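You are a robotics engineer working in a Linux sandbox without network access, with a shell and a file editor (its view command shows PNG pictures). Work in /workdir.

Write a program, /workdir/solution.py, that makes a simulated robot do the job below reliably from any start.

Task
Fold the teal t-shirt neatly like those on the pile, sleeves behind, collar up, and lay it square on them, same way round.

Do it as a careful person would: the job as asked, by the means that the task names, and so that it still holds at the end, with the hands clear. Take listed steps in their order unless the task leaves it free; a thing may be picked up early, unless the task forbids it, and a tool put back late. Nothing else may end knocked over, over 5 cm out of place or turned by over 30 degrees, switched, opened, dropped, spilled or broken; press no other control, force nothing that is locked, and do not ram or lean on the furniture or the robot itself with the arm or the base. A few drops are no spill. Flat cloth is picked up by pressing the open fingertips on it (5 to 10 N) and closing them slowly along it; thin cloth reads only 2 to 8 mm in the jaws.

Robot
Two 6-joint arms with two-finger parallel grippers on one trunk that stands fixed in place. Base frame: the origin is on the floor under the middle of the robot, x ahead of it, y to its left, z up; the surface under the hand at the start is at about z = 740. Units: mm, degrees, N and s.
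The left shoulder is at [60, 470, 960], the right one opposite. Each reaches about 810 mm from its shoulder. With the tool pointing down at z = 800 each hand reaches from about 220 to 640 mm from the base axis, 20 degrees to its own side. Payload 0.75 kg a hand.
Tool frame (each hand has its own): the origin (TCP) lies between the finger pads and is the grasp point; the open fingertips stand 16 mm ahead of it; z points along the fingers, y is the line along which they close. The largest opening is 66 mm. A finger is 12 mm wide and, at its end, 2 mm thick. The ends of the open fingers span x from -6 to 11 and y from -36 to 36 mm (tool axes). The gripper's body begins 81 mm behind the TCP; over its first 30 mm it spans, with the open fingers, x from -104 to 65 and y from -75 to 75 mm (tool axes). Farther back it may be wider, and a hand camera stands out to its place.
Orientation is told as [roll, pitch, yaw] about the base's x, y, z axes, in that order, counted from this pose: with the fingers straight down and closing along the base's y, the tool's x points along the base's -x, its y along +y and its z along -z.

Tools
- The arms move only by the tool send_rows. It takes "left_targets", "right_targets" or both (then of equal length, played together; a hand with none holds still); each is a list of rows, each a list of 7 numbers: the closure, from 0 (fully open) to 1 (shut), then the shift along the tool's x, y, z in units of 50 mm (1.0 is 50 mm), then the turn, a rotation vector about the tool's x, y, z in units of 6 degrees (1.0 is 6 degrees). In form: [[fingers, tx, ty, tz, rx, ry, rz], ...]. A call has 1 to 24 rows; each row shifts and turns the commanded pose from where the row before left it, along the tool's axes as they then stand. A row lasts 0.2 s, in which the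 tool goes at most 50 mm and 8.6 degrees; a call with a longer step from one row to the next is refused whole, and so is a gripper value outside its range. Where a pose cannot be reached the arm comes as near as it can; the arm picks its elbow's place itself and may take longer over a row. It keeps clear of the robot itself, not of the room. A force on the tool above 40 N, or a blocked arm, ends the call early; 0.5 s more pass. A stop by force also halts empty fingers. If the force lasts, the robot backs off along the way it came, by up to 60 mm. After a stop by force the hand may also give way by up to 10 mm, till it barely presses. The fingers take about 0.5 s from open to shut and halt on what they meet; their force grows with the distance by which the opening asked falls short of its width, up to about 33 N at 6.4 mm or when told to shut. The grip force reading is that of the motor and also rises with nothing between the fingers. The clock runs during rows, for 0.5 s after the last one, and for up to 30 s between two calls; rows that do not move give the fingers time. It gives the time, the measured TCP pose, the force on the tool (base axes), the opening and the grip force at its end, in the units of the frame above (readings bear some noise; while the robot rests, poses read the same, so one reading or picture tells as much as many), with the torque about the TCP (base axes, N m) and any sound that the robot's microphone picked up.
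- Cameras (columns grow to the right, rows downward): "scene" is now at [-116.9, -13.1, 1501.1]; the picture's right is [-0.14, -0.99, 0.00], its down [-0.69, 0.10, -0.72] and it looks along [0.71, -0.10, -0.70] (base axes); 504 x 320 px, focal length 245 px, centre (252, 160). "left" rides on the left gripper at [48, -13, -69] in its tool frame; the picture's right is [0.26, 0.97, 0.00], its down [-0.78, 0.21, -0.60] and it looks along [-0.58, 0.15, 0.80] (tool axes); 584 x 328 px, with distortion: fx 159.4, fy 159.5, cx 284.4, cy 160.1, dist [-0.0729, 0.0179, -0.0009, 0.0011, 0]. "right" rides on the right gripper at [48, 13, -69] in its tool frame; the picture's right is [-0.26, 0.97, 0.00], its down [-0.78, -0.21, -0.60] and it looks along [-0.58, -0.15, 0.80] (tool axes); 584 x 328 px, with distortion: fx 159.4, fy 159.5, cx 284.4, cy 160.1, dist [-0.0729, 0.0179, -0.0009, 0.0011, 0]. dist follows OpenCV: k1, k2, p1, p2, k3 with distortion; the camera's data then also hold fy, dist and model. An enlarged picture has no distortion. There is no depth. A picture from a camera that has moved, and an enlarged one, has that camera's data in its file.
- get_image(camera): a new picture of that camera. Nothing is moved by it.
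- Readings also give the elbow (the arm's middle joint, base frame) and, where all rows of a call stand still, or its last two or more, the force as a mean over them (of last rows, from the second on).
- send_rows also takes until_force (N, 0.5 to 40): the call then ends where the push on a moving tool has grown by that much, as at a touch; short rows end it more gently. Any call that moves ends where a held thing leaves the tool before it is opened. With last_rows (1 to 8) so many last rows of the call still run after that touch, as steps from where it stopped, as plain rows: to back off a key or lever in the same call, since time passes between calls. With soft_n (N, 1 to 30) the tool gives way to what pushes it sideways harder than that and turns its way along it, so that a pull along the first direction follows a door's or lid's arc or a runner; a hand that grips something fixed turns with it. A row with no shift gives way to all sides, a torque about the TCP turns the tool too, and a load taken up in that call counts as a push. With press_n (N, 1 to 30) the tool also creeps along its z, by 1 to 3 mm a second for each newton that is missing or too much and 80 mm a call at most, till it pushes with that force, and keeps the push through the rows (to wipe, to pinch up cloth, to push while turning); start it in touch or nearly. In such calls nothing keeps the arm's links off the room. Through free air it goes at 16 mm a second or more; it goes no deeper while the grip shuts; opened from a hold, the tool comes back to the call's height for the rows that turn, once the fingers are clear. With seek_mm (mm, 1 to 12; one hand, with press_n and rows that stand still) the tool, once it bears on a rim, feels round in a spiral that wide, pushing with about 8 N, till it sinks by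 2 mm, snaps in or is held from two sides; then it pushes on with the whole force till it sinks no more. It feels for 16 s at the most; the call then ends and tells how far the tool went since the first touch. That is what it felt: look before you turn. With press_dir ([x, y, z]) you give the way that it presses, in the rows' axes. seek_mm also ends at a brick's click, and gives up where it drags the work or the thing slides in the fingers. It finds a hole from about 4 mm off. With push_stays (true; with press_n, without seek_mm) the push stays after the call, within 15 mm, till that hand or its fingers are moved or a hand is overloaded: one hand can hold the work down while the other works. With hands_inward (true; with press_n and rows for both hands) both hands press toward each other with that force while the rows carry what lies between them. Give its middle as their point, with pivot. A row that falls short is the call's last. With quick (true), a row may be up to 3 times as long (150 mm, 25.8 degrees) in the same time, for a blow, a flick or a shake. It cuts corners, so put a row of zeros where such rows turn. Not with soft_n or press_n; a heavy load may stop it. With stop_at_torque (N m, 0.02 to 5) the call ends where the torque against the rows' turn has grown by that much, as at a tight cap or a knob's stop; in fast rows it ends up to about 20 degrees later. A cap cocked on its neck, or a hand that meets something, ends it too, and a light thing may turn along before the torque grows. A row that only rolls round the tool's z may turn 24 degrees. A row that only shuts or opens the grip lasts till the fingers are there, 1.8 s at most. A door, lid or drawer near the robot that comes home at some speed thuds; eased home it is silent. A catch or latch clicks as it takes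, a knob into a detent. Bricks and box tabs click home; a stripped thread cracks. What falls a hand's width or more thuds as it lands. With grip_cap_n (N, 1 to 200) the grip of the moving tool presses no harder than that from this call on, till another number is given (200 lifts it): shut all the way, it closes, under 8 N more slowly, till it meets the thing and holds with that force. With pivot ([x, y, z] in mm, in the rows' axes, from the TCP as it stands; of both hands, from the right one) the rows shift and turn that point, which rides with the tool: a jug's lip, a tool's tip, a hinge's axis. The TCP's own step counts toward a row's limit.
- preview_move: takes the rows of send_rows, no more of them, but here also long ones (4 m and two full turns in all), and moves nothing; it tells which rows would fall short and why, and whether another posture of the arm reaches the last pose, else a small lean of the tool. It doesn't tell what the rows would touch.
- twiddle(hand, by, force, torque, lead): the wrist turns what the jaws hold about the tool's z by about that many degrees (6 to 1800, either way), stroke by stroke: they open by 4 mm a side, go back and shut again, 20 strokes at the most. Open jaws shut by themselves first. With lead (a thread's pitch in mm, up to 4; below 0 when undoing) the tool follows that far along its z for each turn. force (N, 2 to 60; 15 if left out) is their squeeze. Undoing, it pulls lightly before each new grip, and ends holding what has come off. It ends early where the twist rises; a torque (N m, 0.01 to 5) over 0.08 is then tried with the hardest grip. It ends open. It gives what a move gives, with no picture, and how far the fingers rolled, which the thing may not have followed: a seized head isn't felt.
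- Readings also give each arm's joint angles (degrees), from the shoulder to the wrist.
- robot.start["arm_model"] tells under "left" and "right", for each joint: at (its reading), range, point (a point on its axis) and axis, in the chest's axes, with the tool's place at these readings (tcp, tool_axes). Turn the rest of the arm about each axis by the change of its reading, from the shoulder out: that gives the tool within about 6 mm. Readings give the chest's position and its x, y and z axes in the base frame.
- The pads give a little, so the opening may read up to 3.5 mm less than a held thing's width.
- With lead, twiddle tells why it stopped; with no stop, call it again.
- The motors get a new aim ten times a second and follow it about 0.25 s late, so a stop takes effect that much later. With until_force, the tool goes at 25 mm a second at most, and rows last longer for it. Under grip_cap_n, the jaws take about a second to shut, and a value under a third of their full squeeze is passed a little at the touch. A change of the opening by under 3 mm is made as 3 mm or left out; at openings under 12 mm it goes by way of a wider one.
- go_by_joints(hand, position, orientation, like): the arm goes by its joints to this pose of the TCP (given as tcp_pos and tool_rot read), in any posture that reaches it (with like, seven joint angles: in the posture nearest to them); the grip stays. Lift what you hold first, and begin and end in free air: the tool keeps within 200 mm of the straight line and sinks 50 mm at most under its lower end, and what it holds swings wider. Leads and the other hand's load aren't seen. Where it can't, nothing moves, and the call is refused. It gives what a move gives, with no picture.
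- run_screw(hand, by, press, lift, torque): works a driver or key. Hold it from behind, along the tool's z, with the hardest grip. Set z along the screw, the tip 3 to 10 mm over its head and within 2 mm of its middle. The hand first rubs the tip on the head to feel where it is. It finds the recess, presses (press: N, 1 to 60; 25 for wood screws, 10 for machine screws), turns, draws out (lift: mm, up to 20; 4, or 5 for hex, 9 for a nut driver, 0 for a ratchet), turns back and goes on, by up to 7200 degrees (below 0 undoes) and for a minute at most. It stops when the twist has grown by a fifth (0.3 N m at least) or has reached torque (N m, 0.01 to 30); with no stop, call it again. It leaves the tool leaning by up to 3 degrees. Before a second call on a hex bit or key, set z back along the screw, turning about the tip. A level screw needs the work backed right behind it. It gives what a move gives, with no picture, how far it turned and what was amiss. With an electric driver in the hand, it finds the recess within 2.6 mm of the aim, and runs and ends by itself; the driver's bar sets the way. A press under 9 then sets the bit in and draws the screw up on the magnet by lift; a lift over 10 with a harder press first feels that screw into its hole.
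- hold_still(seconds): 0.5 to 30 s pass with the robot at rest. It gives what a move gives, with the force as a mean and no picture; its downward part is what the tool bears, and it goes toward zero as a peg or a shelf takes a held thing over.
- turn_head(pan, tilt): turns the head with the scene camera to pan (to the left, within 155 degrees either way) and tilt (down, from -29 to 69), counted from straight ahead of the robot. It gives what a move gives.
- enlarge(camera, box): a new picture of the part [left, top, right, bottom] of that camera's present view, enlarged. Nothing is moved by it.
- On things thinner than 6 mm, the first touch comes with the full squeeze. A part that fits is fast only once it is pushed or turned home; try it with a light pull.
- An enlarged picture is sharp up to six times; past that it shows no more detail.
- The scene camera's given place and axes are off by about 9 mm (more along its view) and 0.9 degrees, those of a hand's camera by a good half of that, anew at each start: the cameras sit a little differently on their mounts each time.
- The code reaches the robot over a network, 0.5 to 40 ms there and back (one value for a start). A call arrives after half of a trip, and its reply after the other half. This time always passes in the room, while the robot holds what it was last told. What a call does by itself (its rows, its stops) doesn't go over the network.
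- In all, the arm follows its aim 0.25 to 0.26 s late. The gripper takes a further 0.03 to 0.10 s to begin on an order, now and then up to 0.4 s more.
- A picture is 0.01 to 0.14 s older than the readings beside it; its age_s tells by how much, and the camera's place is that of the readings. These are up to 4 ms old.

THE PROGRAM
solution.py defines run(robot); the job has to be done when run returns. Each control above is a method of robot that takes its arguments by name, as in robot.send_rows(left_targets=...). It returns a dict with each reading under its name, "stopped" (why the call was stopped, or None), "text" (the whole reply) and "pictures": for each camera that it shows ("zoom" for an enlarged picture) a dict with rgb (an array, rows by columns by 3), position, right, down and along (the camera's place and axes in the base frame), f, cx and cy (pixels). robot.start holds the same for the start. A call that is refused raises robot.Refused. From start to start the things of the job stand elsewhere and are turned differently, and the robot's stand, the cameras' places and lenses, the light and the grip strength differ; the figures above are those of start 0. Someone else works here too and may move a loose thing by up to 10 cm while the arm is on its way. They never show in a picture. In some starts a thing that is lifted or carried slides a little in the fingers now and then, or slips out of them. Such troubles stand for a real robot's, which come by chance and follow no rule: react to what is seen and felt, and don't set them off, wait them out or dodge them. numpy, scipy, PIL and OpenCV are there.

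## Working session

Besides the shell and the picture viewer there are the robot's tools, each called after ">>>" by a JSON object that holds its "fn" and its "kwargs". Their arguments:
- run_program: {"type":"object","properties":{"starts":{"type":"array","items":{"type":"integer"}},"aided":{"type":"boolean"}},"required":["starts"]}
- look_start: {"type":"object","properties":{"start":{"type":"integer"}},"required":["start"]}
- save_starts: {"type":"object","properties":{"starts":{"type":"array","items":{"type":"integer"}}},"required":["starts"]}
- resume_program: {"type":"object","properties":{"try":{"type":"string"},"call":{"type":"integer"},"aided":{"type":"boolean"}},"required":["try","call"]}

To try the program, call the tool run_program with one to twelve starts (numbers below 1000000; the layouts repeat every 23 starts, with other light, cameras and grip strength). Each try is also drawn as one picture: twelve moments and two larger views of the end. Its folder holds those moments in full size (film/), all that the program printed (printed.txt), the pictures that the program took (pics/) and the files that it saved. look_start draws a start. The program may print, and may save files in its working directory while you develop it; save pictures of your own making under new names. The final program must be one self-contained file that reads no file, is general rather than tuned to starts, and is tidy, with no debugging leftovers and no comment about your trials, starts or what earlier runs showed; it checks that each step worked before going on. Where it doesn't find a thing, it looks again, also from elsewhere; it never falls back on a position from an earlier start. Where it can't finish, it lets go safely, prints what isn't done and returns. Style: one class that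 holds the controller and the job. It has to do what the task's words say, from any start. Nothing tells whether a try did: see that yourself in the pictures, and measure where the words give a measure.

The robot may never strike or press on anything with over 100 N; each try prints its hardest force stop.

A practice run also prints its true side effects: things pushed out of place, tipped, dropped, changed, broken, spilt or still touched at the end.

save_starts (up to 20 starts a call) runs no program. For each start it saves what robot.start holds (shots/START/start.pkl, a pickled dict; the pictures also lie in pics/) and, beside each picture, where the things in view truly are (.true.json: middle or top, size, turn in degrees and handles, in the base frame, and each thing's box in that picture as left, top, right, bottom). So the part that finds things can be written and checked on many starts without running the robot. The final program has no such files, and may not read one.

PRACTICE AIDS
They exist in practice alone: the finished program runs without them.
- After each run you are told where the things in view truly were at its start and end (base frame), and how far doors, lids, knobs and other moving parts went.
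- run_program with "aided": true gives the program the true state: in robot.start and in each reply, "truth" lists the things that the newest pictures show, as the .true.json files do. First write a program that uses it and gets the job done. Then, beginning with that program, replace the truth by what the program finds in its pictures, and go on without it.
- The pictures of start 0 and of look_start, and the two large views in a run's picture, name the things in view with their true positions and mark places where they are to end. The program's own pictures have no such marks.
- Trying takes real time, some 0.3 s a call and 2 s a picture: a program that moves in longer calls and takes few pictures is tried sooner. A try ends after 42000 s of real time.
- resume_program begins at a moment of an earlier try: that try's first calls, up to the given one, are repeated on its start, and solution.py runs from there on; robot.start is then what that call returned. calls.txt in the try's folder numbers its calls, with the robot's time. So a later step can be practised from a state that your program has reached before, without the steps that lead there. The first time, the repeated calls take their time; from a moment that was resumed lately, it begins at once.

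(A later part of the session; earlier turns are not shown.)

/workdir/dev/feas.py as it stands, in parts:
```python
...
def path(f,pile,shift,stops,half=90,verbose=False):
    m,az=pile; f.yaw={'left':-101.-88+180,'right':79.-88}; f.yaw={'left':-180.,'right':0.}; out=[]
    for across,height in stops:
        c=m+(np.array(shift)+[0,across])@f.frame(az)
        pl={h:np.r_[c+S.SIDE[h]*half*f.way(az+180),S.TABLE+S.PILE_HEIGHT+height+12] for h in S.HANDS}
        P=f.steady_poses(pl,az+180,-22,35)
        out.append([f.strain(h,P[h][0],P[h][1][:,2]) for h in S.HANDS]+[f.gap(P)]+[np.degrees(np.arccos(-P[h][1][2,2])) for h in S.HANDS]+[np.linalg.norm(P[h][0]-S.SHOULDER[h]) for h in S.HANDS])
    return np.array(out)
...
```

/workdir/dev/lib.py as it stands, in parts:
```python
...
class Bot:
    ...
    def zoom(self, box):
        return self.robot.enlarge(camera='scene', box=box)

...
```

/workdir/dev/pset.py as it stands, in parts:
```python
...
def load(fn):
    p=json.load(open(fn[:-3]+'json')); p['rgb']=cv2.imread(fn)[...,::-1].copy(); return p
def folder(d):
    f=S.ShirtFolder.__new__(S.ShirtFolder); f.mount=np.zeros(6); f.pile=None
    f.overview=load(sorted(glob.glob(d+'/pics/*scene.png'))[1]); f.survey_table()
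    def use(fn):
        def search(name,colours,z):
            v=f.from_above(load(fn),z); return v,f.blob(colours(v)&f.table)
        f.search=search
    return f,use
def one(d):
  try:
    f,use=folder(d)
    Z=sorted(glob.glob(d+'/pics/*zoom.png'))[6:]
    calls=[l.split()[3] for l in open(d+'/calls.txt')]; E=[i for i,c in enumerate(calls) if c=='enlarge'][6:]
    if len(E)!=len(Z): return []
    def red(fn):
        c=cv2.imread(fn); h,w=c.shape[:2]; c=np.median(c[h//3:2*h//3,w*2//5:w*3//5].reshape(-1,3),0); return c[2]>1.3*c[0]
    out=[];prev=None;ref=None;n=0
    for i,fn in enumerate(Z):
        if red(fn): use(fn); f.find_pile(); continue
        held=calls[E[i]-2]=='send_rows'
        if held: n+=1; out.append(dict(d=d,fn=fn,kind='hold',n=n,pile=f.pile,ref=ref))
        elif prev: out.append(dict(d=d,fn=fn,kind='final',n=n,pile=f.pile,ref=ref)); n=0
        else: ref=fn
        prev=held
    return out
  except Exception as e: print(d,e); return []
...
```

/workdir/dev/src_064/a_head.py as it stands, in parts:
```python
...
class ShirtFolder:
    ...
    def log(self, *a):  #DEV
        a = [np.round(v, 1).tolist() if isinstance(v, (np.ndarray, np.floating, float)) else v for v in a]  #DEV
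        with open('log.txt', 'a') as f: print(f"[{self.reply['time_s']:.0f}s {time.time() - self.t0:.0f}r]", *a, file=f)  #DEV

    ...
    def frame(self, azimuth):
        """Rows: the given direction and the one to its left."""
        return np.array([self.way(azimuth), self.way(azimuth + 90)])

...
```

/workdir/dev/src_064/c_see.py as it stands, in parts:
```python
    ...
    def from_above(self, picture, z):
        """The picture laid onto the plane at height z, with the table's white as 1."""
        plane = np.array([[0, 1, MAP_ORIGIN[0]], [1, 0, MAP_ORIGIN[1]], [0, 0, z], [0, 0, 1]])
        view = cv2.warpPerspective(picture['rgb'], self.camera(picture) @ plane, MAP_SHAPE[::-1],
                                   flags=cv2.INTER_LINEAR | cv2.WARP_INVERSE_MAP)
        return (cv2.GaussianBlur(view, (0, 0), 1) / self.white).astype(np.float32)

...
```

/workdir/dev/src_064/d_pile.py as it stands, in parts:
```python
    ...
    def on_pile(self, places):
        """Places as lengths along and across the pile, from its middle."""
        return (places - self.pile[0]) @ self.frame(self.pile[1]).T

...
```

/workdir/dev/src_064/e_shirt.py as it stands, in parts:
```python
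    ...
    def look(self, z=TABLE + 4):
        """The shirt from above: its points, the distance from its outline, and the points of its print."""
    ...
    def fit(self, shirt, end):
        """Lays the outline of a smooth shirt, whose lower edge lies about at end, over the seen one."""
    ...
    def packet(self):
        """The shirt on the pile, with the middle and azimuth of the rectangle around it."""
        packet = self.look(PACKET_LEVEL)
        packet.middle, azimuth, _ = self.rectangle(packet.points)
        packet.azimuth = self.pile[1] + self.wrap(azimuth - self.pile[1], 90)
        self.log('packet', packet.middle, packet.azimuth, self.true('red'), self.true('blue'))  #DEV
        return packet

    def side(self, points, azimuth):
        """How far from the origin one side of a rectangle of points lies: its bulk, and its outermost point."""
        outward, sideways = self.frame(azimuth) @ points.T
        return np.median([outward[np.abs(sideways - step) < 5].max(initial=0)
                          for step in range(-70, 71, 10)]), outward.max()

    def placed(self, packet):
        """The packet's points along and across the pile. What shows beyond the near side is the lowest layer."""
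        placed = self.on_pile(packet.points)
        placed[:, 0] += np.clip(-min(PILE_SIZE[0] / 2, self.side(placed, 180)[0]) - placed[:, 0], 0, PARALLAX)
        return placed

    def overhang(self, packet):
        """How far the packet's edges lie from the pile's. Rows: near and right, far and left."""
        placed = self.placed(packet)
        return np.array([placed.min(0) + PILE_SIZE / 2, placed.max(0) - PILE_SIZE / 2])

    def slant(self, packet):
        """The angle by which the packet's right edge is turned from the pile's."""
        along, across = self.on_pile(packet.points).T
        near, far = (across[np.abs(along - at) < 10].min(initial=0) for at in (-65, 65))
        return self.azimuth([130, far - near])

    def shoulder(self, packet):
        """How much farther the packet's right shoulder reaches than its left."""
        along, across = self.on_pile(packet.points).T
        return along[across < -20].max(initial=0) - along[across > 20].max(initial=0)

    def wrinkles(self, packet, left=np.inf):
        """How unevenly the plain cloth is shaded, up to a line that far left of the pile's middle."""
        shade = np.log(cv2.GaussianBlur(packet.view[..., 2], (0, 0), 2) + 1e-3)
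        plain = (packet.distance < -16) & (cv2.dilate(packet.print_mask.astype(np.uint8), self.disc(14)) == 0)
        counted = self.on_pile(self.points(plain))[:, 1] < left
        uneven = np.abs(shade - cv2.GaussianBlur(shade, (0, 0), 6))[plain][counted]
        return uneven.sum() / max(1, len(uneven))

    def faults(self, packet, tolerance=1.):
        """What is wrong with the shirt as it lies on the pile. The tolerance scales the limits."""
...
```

```bash
cd /workdir && cat > dev/pfeat.py <<'E'
import sys;sys.path.insert(0,'/workdir/dev')
from pset import *
import itertools
R=pickle.load(open('/workdir/dev/pset.pkl','rb'))
def crop(f,view,mid,az,n=300,near=False):
    F=f.frame(az); M=np.array([[-F[1,1],-F[0,1],0],[-F[1,0],-F[0,0],0]]); c=(mid-S.MAP_ORIGIN)[::-1]; M[:,2]=c-M[:,:2]@[n/2,n/2]
    return cv2.warpAffine(view,M,(n,n),flags=cv2.WARP_INVERSE_MAP|(cv2.INTER_NEAREST if near else cv2.INTER_LINEAR))
def grp(rs):
    f,use=folder(rs[0]['d']); refs={}
    for r in rs:
        if r['ref'] not in refs:
            use(r['ref']); sh=f.look(); h=f.fit(sh,S.HALVED); refs[r['ref']]=((sh.printed-h.origin)@f.frame(h.azimuth).T,crop(f,sh.view,h.origin,h.azimuth))
        r['refprint'],r['refview']=refs[r['ref']]
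        f.pile=r['pile']; use(r['fn']); p=f.packet()
        r['print']=f.on_pile(p.printed); r['wr']=f.wrinkles(p); r['wr25']=f.wrinkles(p,25); r['turn']=p.azimuth-f.pile[1]
        r['view']=crop(f,p.view,f.pile[0],f.pile[1]); r['dist']=crop(f,p.distance,f.pile[0],f.pile[1]); r['pm']=crop(f,p.print_mask.astype(np.uint8),f.pile[0],f.pile[1],near=True)
        try: r['faults']=f.faults(p)
        except Exception as e: r['faults']=[str(e)]
        r['over']=f.overhang(p); r['slant']=f.slant(p); r['flap']=np.ptp(f.side(f.placed(p),180)); r['shoulder']=f.shoulder(p)
    return rs
if __name__=='__main__':
    G=[list(g) for _,g in itertools.groupby(R,key=lambda r:r['d'])]
    pickle.dump(sum(Pool(2).map(grp,G),[]),open('/workdir/dev/pfeat.pkl','wb'))
E
time python3 dev/pfeat.py; cat > dev/pshow.py <<'E'
import pickle,cv2,numpy as np,sys
R=pickle.load(open('/workdir/dev/pfeat.pkl','rb'))
def name(r): return r['d'].split('/')[-1].replace('_start',':')[1:]+('' if r['kind']=='final' else '/%d'%r['n'])
def ext(p): return np.diff(np.percentile(p,[3,97],axis=0),axis=0)[0] if len(p)>100 else np.zeros(2)
def show(rs,txt,cols=8,w=236,fn='/workdir/pics/a.png'):
    ims=[]
    for r in rs:
        v=r['view']*np.clip(.5/np.median(r['view'][r['dist']<0][:,1]),1,3); im=cv2.resize(np.clip(v*230,0,255).astype(np.uint8)[:,:,::-1],(w,w),interpolation=cv2.INTER_AREA if w<300 else cv2.INTER_CUBIC)
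        cv2.putText(im,name(r),(3,14),0,.5,(0,0,255),1); cv2.putText(im,txt(r),(3,w-5),0,.5,(0,0,0),3); cv2.putText(im,txt(r),(3,w-5),0,.5,(0,255,255),1); ims.append(im)
    ims+=[ims[0]*0]*(-len(ims)%cols); cv2.imwrite(fn,np.vstack([np.hstack(ims[i:i+cols]) for i in range(0,len(ims),cols)]))
for r in R: r['de']=ext(r['print'])-ext(r['refprint'])
F=[r for r in R if r['kind']=='final']; H=[r for r in R if r['kind']=='hold']
if __name__=='__main__':
    for k,f in (('along',lambda r:r['de'][0]),('across',lambda r:r['de'][1]),('wr',lambda r:r['wr']*1000)):
        print(k,np.percentile([f(r) for r in F],[0,2,5,10,25,50,75,90,95,98,100]).round(1))
    for r in F[-26:]: print(name(r),r['de'].round(1),'%.1f'%(r['wr']*1000),r['faults'])
    show(sorted(F,key=lambda r:-r['wr'])[:40],lambda r:'%.0f  %.0f %.0f %s'%(r['wr']*1000,*r['de'],'X'*len(r['faults'])))
E
python3 dev/pshow.py
```

```text
along [-21.8 -14.8 -11.8  -9.9  -7.3  -4.2  -0.5  14.2  19.6  24.   29.8]
across [-21.  -13.7  -9.5  -8.2  -5.3  -2.7   0.2   2.4   4.5   5.4   8.3]
wr [11.8 13.7 14.7 15.3 16.4 18.3 21.  23.1 24.3 25.8 28.9]
64:50030 [19.9 -4.6] 18.6 ['a part sticks out']
64:50030 [-7.  -2.8] 16.0 []
64:690000 [-13.9  -2.5] 22.0 []
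64:690001 [-9.  -0.4] 21.6 []
64:690003 [-5.6 -0.9] 17.5 []
64:690005 [-0.6  0.3] 18.3 ['its size is not that of the pile']
64:690007 [ -8.1 -10. ] 26.0 []
64:690009 [-15.4   7.9] 22.6 []
64:690010 [29.1 -6.8] 25.6 []
64:690013 [ -8.7 -15.8] 19.6 []
64:690015 [-6.7 -4. ] 16.2 []
64:690017 [-12.8  -4.8] 23.1 []
64:690019 [ 0.3 -4.1] 24.7 []
65:690002 [-5.5  5.1] 16.4 []
65:690004 [-4.  -9.5] 17.6 []
65:690006 [-7.4 -4.9] 21.6 []
65:690008 [-2.5 -5.2] 14.7 []
65:690008 [-1.8 -5.3] 17.2 []
65:690011 [ -6.9 -21. ] 21.6 []
65:690012 [21.1 -1.1] 16.4 []
65:690014 [-8.3 -5.5] 16.5 []
65:690016 [-11.8  -8.4] 28.1 []
65:690018 [-4.1 -9.3] 20.4 []
65:690020 [19.6 -2.8] 16.9 []
65:690021 [-9.  -0.4] 22.3 []
65:690022 [-21.8  -4.2] 19.2 []
real	0m44.979s
user	1m21.985s
sys	0m3.634s
```

View /workdir/pics/a.png

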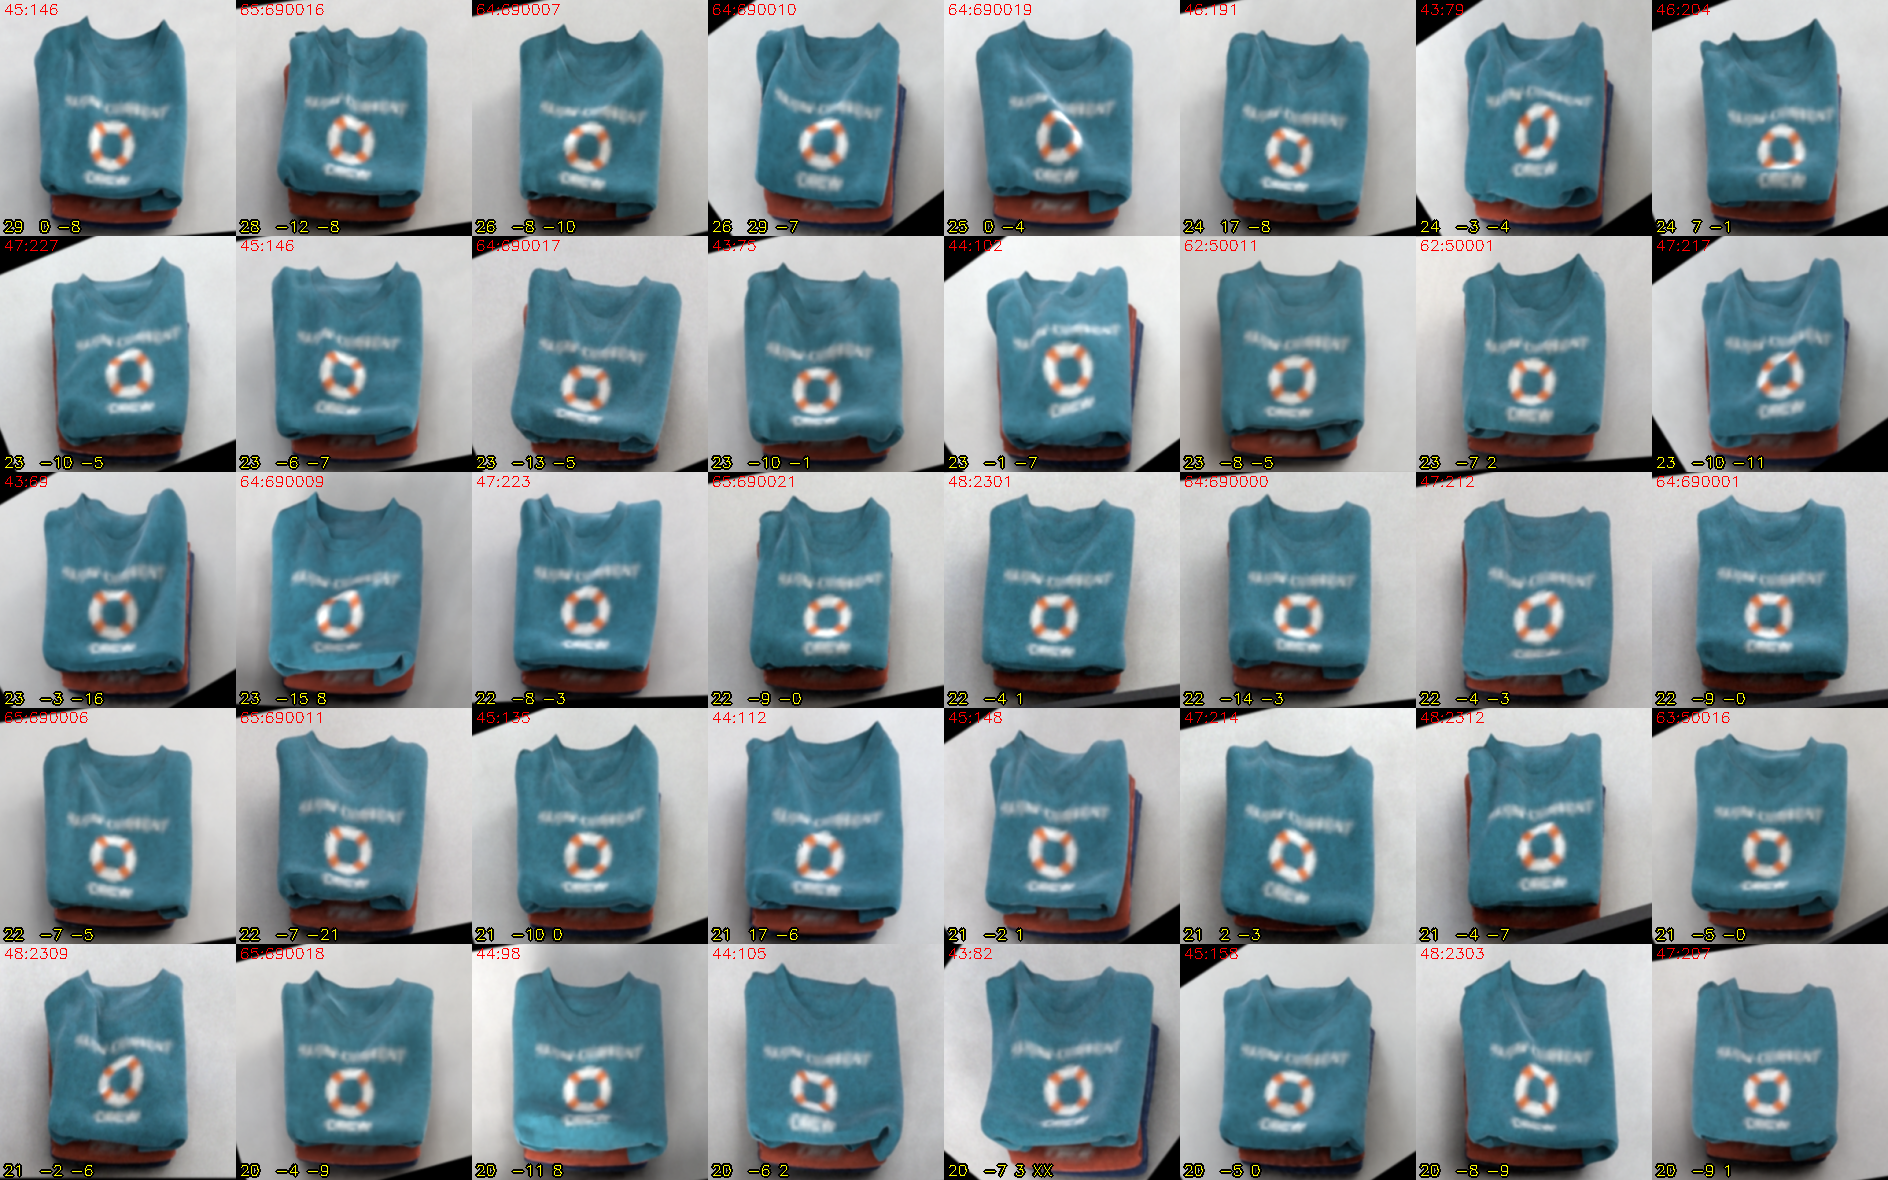

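```bash
cd /workdir && cat > dev/pncc.py <<'E'
import sys;sys.path.insert(0,'/workdir/dev')
from pshow import *
def ink(v,s=2.5): 
    return cv2.GaussianBlur(np.clip(v[...,0]/(v[...,2]+1e-3),0,1),(0,0),s)
def ncc(r,s=2.5):
    a,b=ink(r['refview'],s),ink(r['view']*(r['dist']<-4)[...,None]+np.median(r['view'][r['dist']<0],0)*(r['dist']>=-4)[...,None],s).astype(np.float32); best=0
    for ang in range(-14,15,2):
        t=cv2.warpAffine(a,cv2.getRotationMatrix2D((150,150),ang,1),(300,300))[90:215,85:215]
        best=max(best,cv2.matchTemplate(b,t,cv2.TM_CCOEFF_NORMED).max())
    return best
for r in R: r['ncc']=ncc(r)
if __name__=='__main__':
    print(np.percentile([r['ncc'] for r in F],[0,2,5,10,25,50,75,90,100]).round(3)); print(np.percentile([r['ncc'] for r in H],[0,2,5,10,25,50,75,90,100]).round(3))
    show(sorted(F,key=lambda r:r['ncc'])[:32],lambda r:'%.2f  wr %.0f %s'%(r['ncc'],r['wr']*1000,'X'*len(r['faults'])))
E
python3 dev/pncc.py
```

```text
[0.852 0.871 0.889 0.894 0.926 0.941 0.954 0.964 0.978]
[0.324 0.346 0.373 0.393 0.863 0.913 0.939 0.951 0.966]
```

View /workdir/pics/a.png

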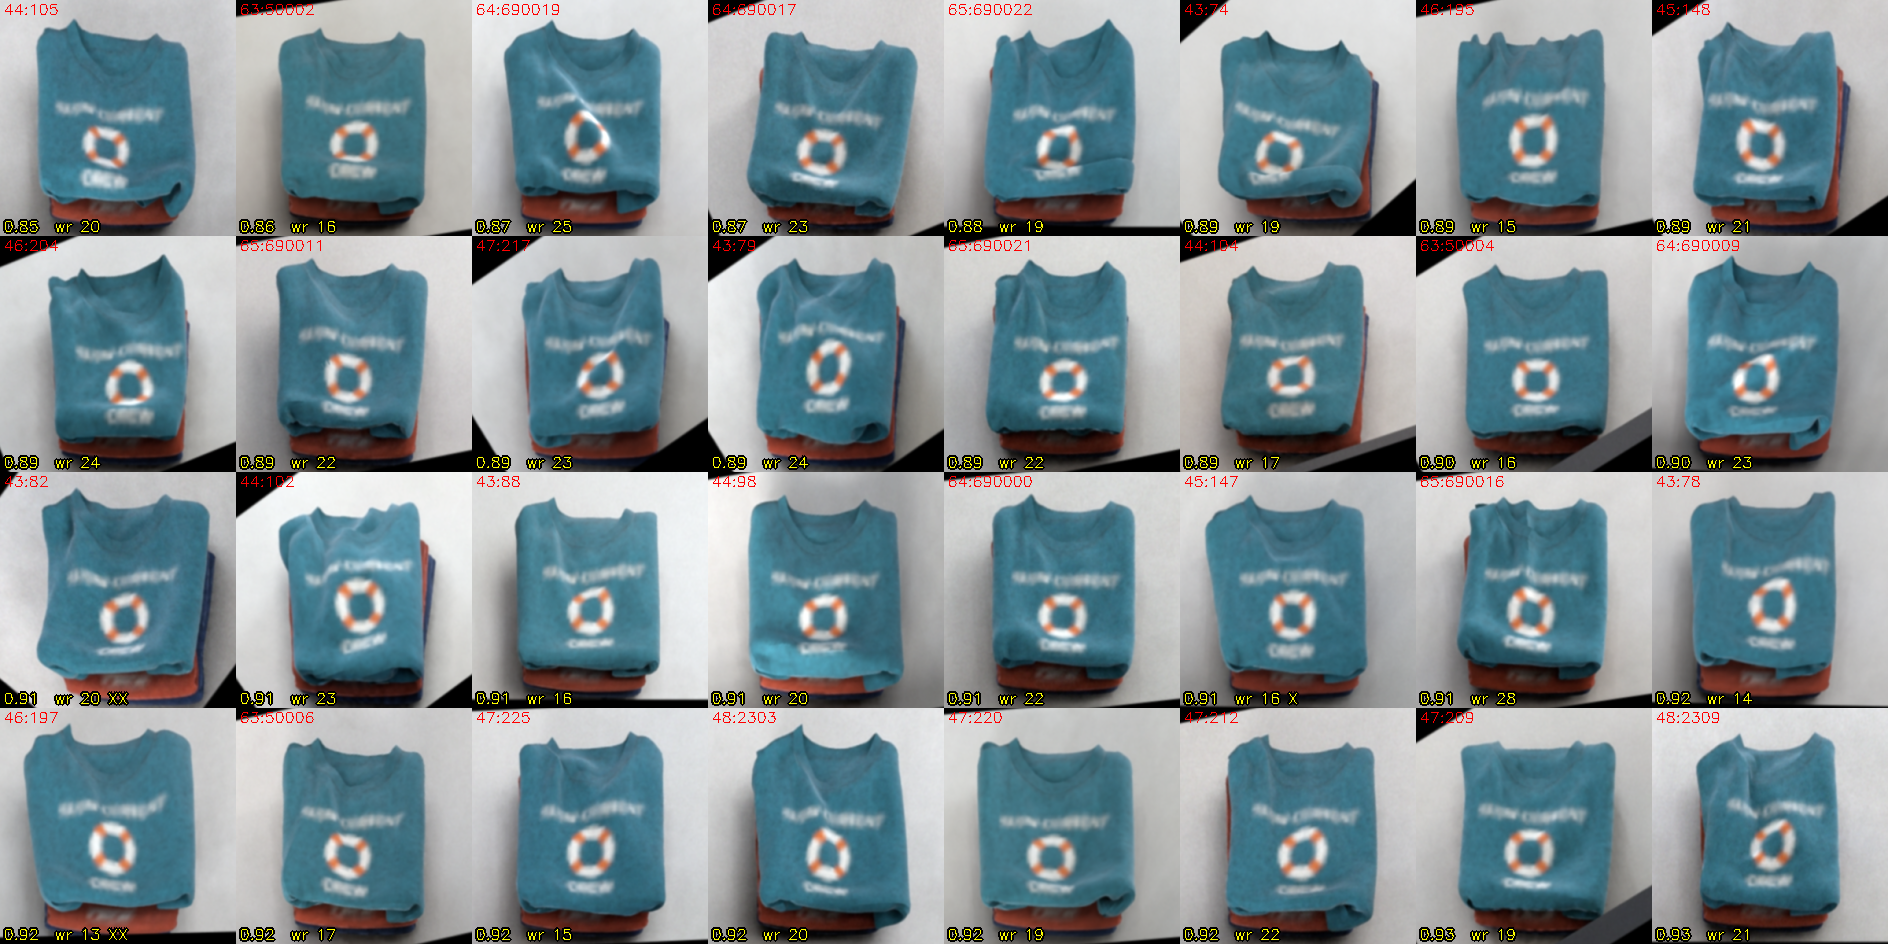

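```bash
cd /workdir && cat > dev/ph.py <<'E'
import sys;sys.path.insert(0,'/workdir/dev')
from pncc import *
rs=[r for k in ('65:690022','64:690019','65:690016','64:690009','47:217','43:74','43:79','48:2309','64:690017','64:690005','44:102') for r in R if name(r).split('/')[0]==k]
print(len(rs))
show(rs[:40],lambda r:'%.2f  wr %.0f %.0f %s'%(r['ncc'],r['wr']*1000,r['wr25']*1000,'X'*len(r['faults'])))
E
python3 dev/ph.py
```

```text
30
```

View /workdir/pics/a.png

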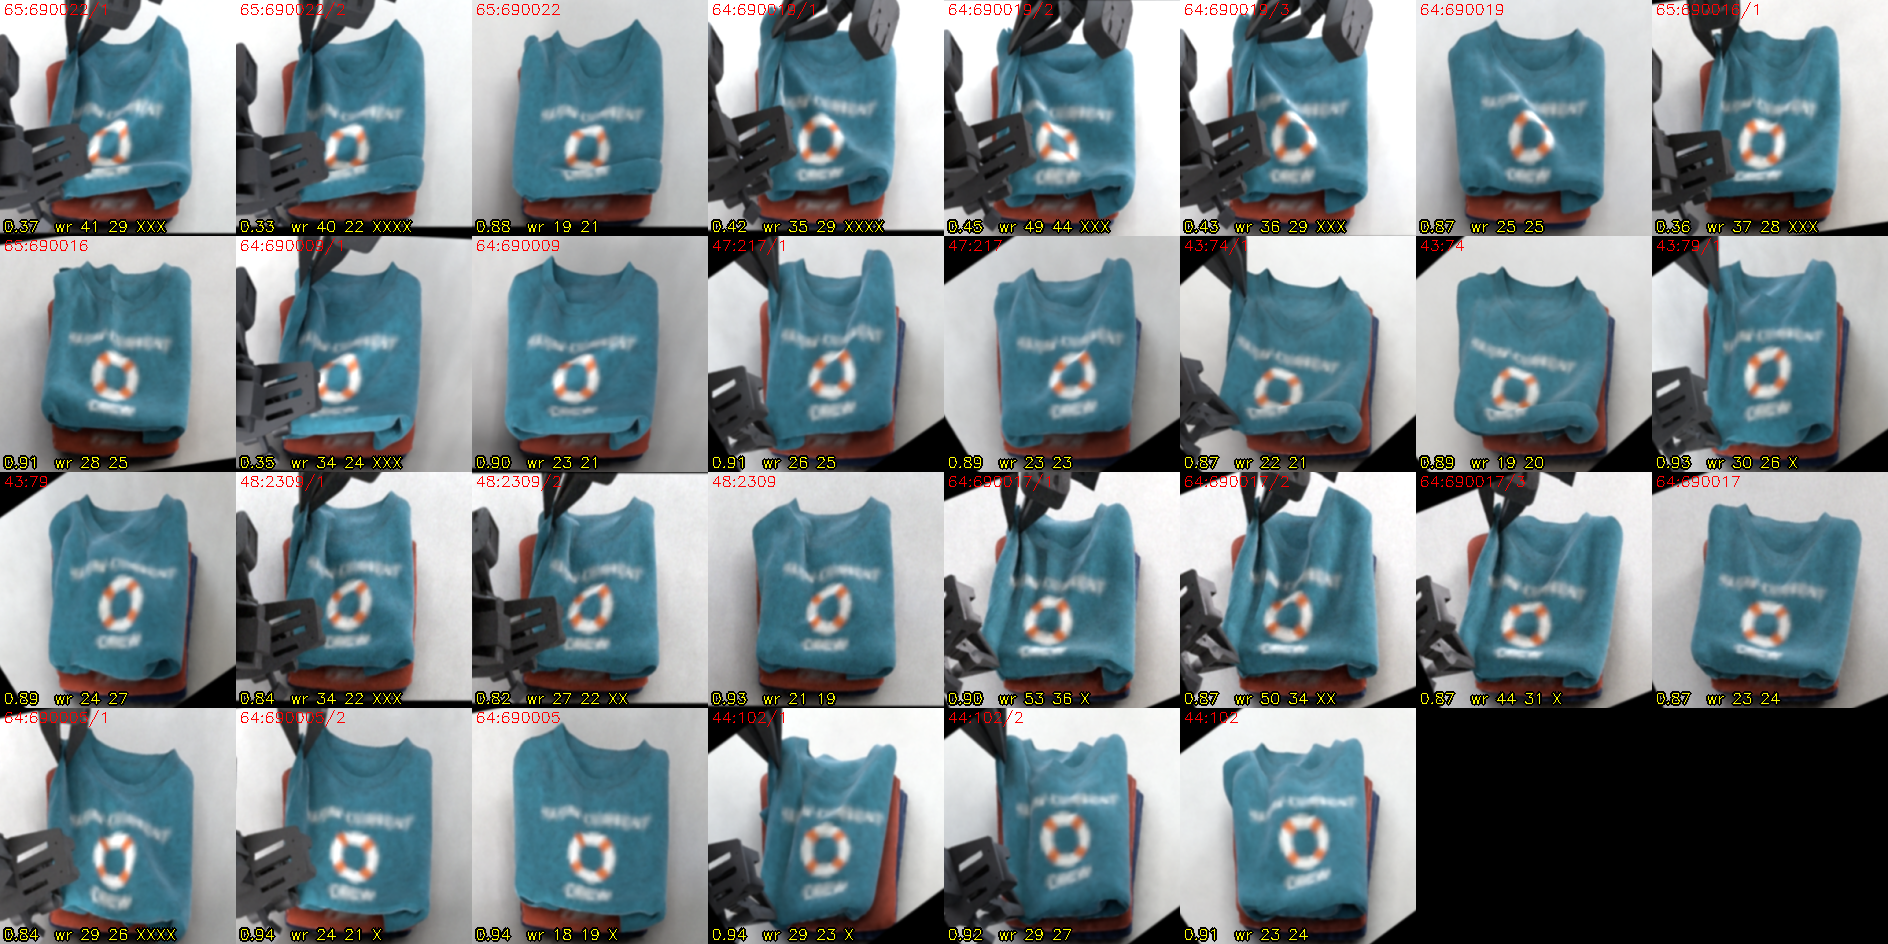

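```bash
cd /workdir && cat > dev/pref.py <<'E'
# adds the pile's view and the flat shirt's view as references
import sys;sys.path.insert(0,'/workdir/dev')
from pfeat import *
R=pickle.load(open('/workdir/dev/pfeat.pkl','rb'))
def grp(rs):
    d=rs[0]['d']; f,use=folder(d); Z=sorted(glob.glob(d+'/pics/*zoom.png'))[6:]
    def red(fn):
        c=cv2.imread(fn); h,w=c.shape[:2]; c=np.median(c[h//3:2*h//3,w*2//5:w*3//5].reshape(-1,3),0); return c[2]>1.3*c[0]
    reds=[red(z) for z in Z]; cache={}
    for r in rs:
        if r['ref'] not in cache:
            i=Z.index(r['fn']); j=max(k for k in range(i) if reds[k]); j=j-1 if reds[j-1] else j
            pv=crop(f,f.from_above(load(Z[j]),S.TABLE+S.PILE_HEIGHT-9),*r['pile'])
            fv=None
            for k in range(Z.index(r['ref']),-1,-1):
                if reds[k]: continue
                use(Z[k]); sh=f.look()
                if len(sh.points)>105000:
                    fl=f.fit(sh,S.HEM); fv=crop(f,sh.view,fl.origin,fl.azimuth); break
            cache[r['ref']]=pv,fv
        r['pileview'],r['flatview']=cache[r['ref']]
    return rs
if __name__=='__main__':
    G=[list(g) for _,g in itertools.groupby(R,key=lambda r:r['d'])]
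    R=sum(map(grp,G),[]); print(sum(r['flatview'] is None for r in R))
    pickle.dump(R,open('/workdir/dev/pfeat.pkl','wb'))
E
time python3 dev/pref.py; cat > dev/ph.py <<'E'
import sys;sys.path.insert(0,'/workdir/dev')
from pshow import *
rs=[]
for k in ('63:50002','65:690021','63:50004','44:105','65:690022','64:690017','46:195','65:690011'):
    r=[r for r in F if name(r)==k][-1]
    for key in ('view','refview','flatview','pileview'): rs.append({**r,'view':r[key]})
show(rs,lambda r:'')
E
python3 dev/ph.py
```

```text
0
real	0m57.941s
user	0m55.492s
sys	0m2.345s
```

View /workdir/pics/a.png

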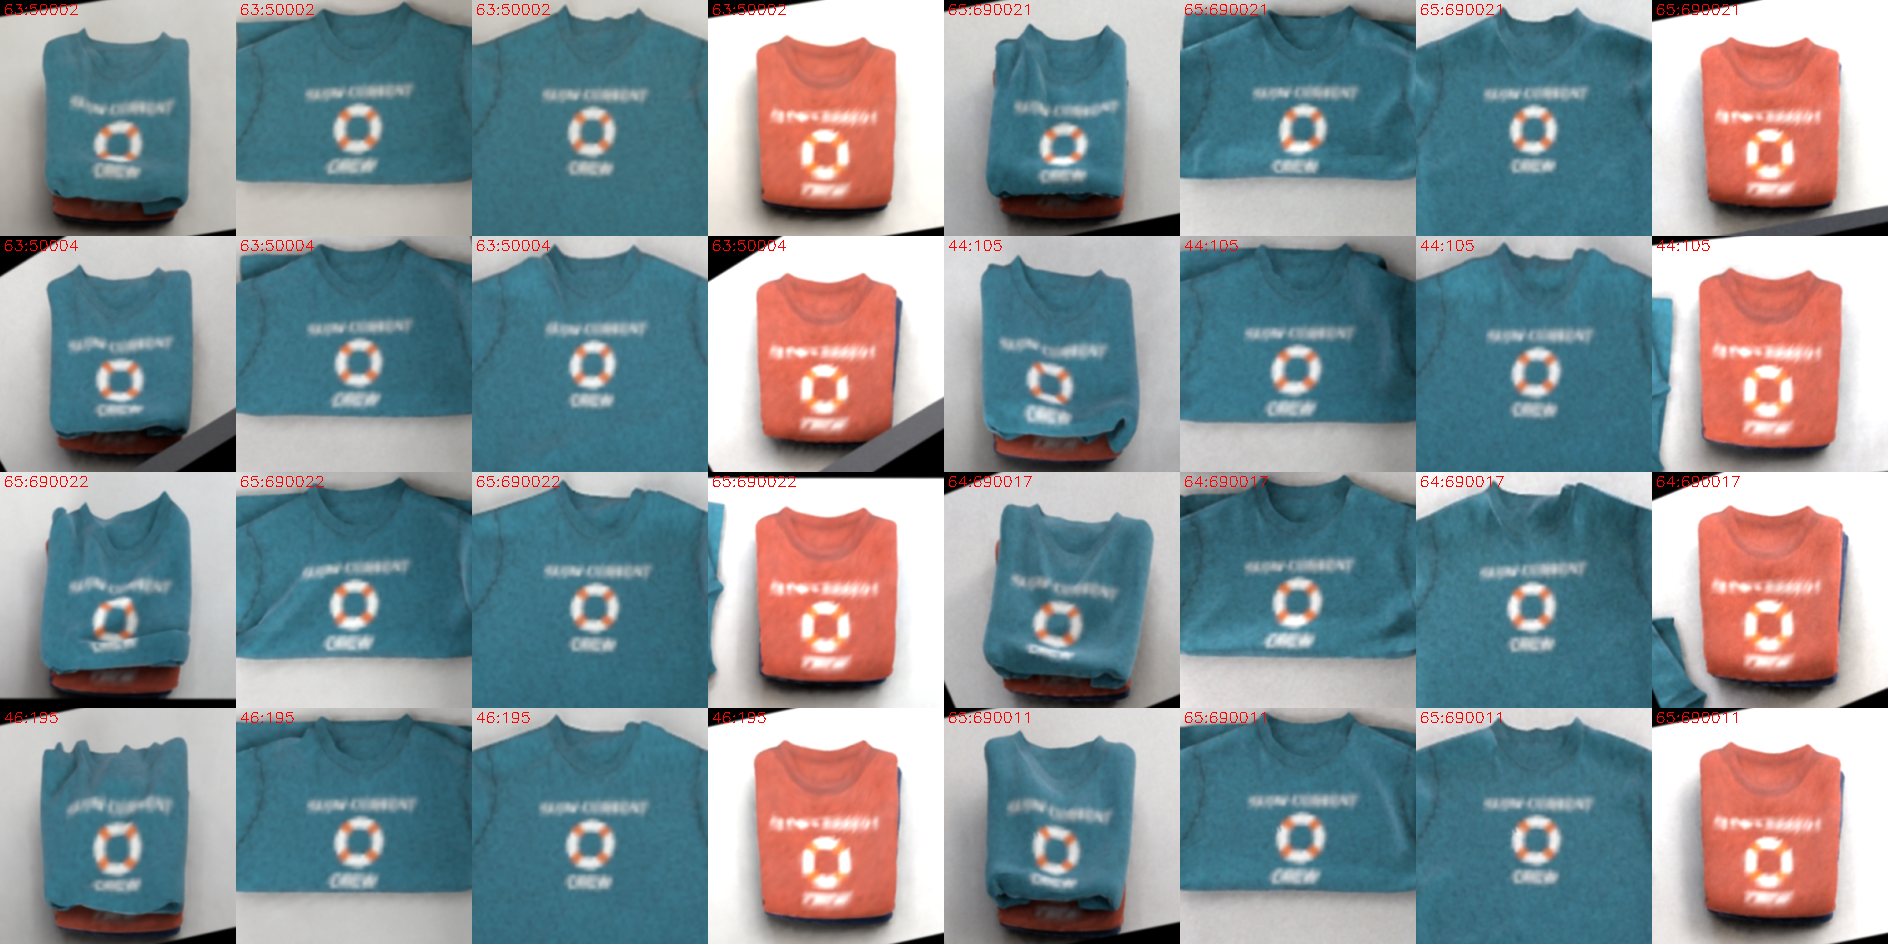

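```bash
cd /workdir && cat > dev/pncc.py <<'E'
import sys;sys.path.insert(0,'/workdir/dev')
from pshow import *
def ink(v,s,fl):
    return cv2.GaussianBlur(np.log(np.maximum(v[...,0],fl)),(0,0),s).astype(np.float32)
def ncc(r,s=3,left=65,scales=(1,)):
    a,b=ink(r['flatview'],s,np.median(r['flatview'][...,0])),ink(r['view'],s,np.median(r['view'][r['dist']<0][:,0])); best=0
    for ang in range(-12,13,3):
      for sc in scales:
        M=cv2.getRotationMatrix2D((150,150),ang,1); M[1]*=sc; M[1,2]+=150*(1-sc)
        t=cv2.warpAffine(a,M,(300,300))[105:225,150-left:215]
        best=max(best,cv2.matchTemplate(b,t,cv2.TM_CCOEFF_NORMED).max())
    return best
bad=('65:690022','64:690019','43:74','64:690009','47:217','43:79','65:690016')
if __name__=='__main__':
    for s in (2,3,4.5):
      for scales in ((1,),(.95,),(.9,.95,1)):
        v=np.array([ncc(r,s,65,scales) for r in F]); o=np.argsort(np.argsort(v))
        print(s,scales,np.percentile(v,[0,5,10,25,50,75]).round(3),[(int(o[i]),round(v[i],2)) for k in bad for i,r in enumerate(F) if name(r)==k])
    for r in F: r['ncc']=ncc(r,3,65,(.95,))
    show(sorted(F,key=lambda r:r['ncc'])[:24],lambda r:'%.3f  wr %.0f %s'%(r['ncc'],r['wr']*1000,'X'*len(r['faults'])))
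E
python3 dev/pncc.py
```

```text
2 (1,) [0.809 0.837 0.874 0.91  0.935 0.949] [(0, np.float32(0.81)), (4, np.float32(0.83)), (1, np.float32(0.82)), (10, np.float32(0.87)), (27, np.float32(0.9)), (19, np.float32(0.89)), (8, np.float32(0.87))]
2 (0.95,) [0.8   0.844 0.862 0.893 0.919 0.935] [(1, np.float32(0.81)), (3, np.float32(0.83)), (4, np.float32(0.84)), (25, np.float32(0.89)), (101, np.float32(0.94)), (12, np.float32(0.86)), (37, np.float32(0.9))]
2 (0.9, 0.95, 1) [0.818 0.872 0.889 0.919 0.936 0.95 ] [(0, np.float32(0.82)), (1, np.float32(0.83)), (3, np.float32(0.84)), (10, np.float32(0.89)), (76, np.float32(0.94)), (12, np.float32(0.89)), (20, np.float32(0.9))]
3 (1,) [0.827 0.86  0.886 0.921 0.942 0.956] [(0, np.float32(0.83)), (4, np.float32(0.85)), (1, np.float32(0.83)), (10, np.float32(0.88)), (27, np.float32(0.92)), (19, np.float32(0.9)), (8, np.float32(0.88))]
3 (0.95,) [0.822 0.858 0.881 0.908 0.929 0.944] [(1, np.float32(0.82)), (4, np.float32(0.85)), (3, np.float32(0.85)), (24, np.float32(0.9)), (102, np.float32(0.95)), (11, np.float32(0.88)), (31, np.float32(0.91))]
3 (0.9, 0.95, 1) [0.835 0.886 0.904 0.928 0.945 0.957] [(0, np.float32(0.84)), (1, np.float32(0.85)), (2, np.float32(0.86)), (11, np.float32(0.9)), (76, np.float32(0.95)), (12, np.float32(0.9)), (18, np.float32(0.91))]
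4.5 (1,) [0.84  0.889 0.904 0.937 0.954 0.966] [(1, np.float32(0.86)), (4, np.float32(0.88)), (0, np.float32(0.84)), (12, np.float32(0.9)), (32, np.float32(0.94)), (21, np.float32(0.93)), (10, np.float32(0.9))]
4.5 (0.95,) [0.854 0.878 0.908 0.928 0.943 0.956] [(0, np.float32(0.85)), (6, np.float32(0.88)), (2, np.float32(0.86)), (24, np.float32(0.91)), (106, np.float32(0.96)), (17, np.float32(0.91)), (27, np.float32(0.92))]
4.5 (0.9, 0.95, 1) [0.864 0.907 0.918 0.943 0.956 0.966] [(0, np.float32(0.86)), (3, np.float32(0.88)), (1, np.float32(0.87)), (9, np.float32(0.91)), (86, np.float32(0.96)), (16, np.float32(0.93)), (15, np.float32(0.92))]
```

View /workdir/pics/a.png

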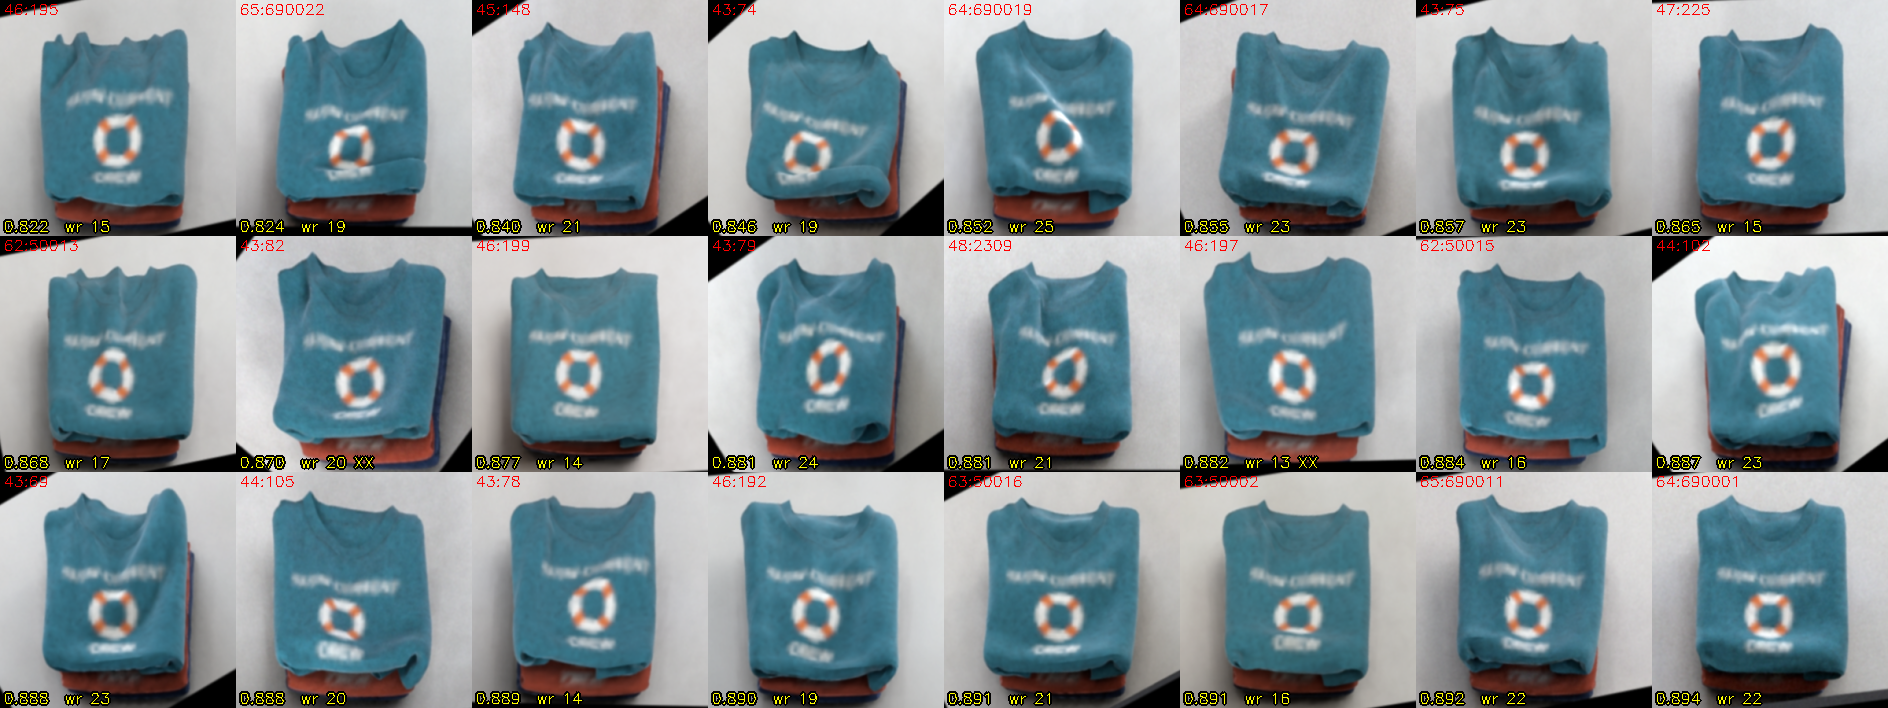

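```bash
cd /workdir && cat > dev/ph.py <<'E'
import sys;sys.path.insert(0,'/workdir/dev')
from pncc import *
for sc in ((1,),(.93,1,1.05)):
  for left in (65,35,20,10):
    P=np.array([(ncc(R[i-1],3,left,sc),ncc(r,3,65,sc),ncc(r,3,left,sc)) for i,r in enumerate(R) if r['kind']=='final'])
    print(sc,left,'corr',np.corrcoef(P.T)[0,1:].round(2),'hold pct',np.percentile(P[:,0],[0,5,10,25,50,75]).round(3),'fin',np.percentile(P[:,2],[0,5,10,25,50]).round(3),[('%.2f/%.2f'%(P[i,0],P[i,2])) for k in bad for i,r in enumerate(F) if name(r)==k])
for r in F: r['ncc']=ncc(r,3,65,(.93,1,1.05)); r['n1']=ncc(r,3,65)
show(sorted(F,key=lambda r:r['ncc'])[:24],lambda r:'%.3f %.3f wr %.0f %s'%(r['ncc'],r['n1'],r['wr']*1000,'X'*len(r['faults'])))
E
python3 dev/ph.py
```

```text
(1,) 65 corr [0.62 0.62] hold pct [0.772 0.833 0.872 0.903 0.921 0.94 ] fin [0.827 0.86  0.886 0.921 0.942] ['0.80/0.83', '0.83/0.85', '0.80/0.83', '0.77/0.88', '0.94/0.92', '0.94/0.90', '0.89/0.88']
(1,) 35 corr [0.67 0.65] hold pct [0.803 0.835 0.886 0.914 0.937 0.951] fin [0.809 0.846 0.874 0.916 0.939] ['0.81/0.81', '0.82/0.85', '0.83/0.84', '0.83/0.87', '0.94/0.90', '0.96/0.90', '0.89/0.87']
(1,) 20 corr [0.68 0.68] hold pct [0.806 0.85  0.884 0.919 0.943 0.959] fin [0.812 0.856 0.884 0.922 0.943] ['0.81/0.81', '0.83/0.85', '0.84/0.86', '0.85/0.88', '0.94/0.91', '0.96/0.91', '0.89/0.89']
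(1,) 10 corr [0.68 0.71] hold pct [0.811 0.87  0.881 0.925 0.945 0.963] fin [0.813 0.88  0.892 0.925 0.947] ['0.81/0.81', '0.82/0.84', '0.87/0.89', '0.88/0.90', '0.94/0.92', '0.97/0.91', '0.88/0.90']
(0.93, 1, 1.05) 65 corr [0.62 0.62] hold pct [0.772 0.833 0.884 0.911 0.931 0.945] fin [0.844 0.895 0.907 0.932 0.945] ['0.82/0.84', '0.83/0.85', '0.83/0.85', '0.77/0.90', '0.94/0.96', '0.94/0.90', '0.91/0.91']
(0.93, 1, 1.05) 35 corr [0.66 0.65] hold pct [0.821 0.85  0.896 0.927 0.943 0.958] fin [0.831 0.881 0.903 0.927 0.945] ['0.83/0.83', '0.82/0.85', '0.85/0.86', '0.84/0.90', '0.94/0.95', '0.96/0.91', '0.90/0.91']
(0.93, 1, 1.05) 20 corr [0.68 0.69] hold pct [0.826 0.866 0.905 0.934 0.952 0.966] fin [0.839 0.902 0.911 0.934 0.952] ['0.84/0.84', '0.83/0.85', '0.87/0.87', '0.86/0.90', '0.94/0.95', '0.96/0.92', '0.91/0.91']
(0.93, 1, 1.05) 10 corr [0.66 0.7 ] hold pct [0.835 0.894 0.907 0.938 0.955 0.969] fin [0.847 0.913 0.922 0.943 0.957] ['0.85/0.85', '0.84/0.85', '0.89/0.90', '0.88/0.91', '0.94/0.96', '0.97/0.91', '0.90/0.92']
```

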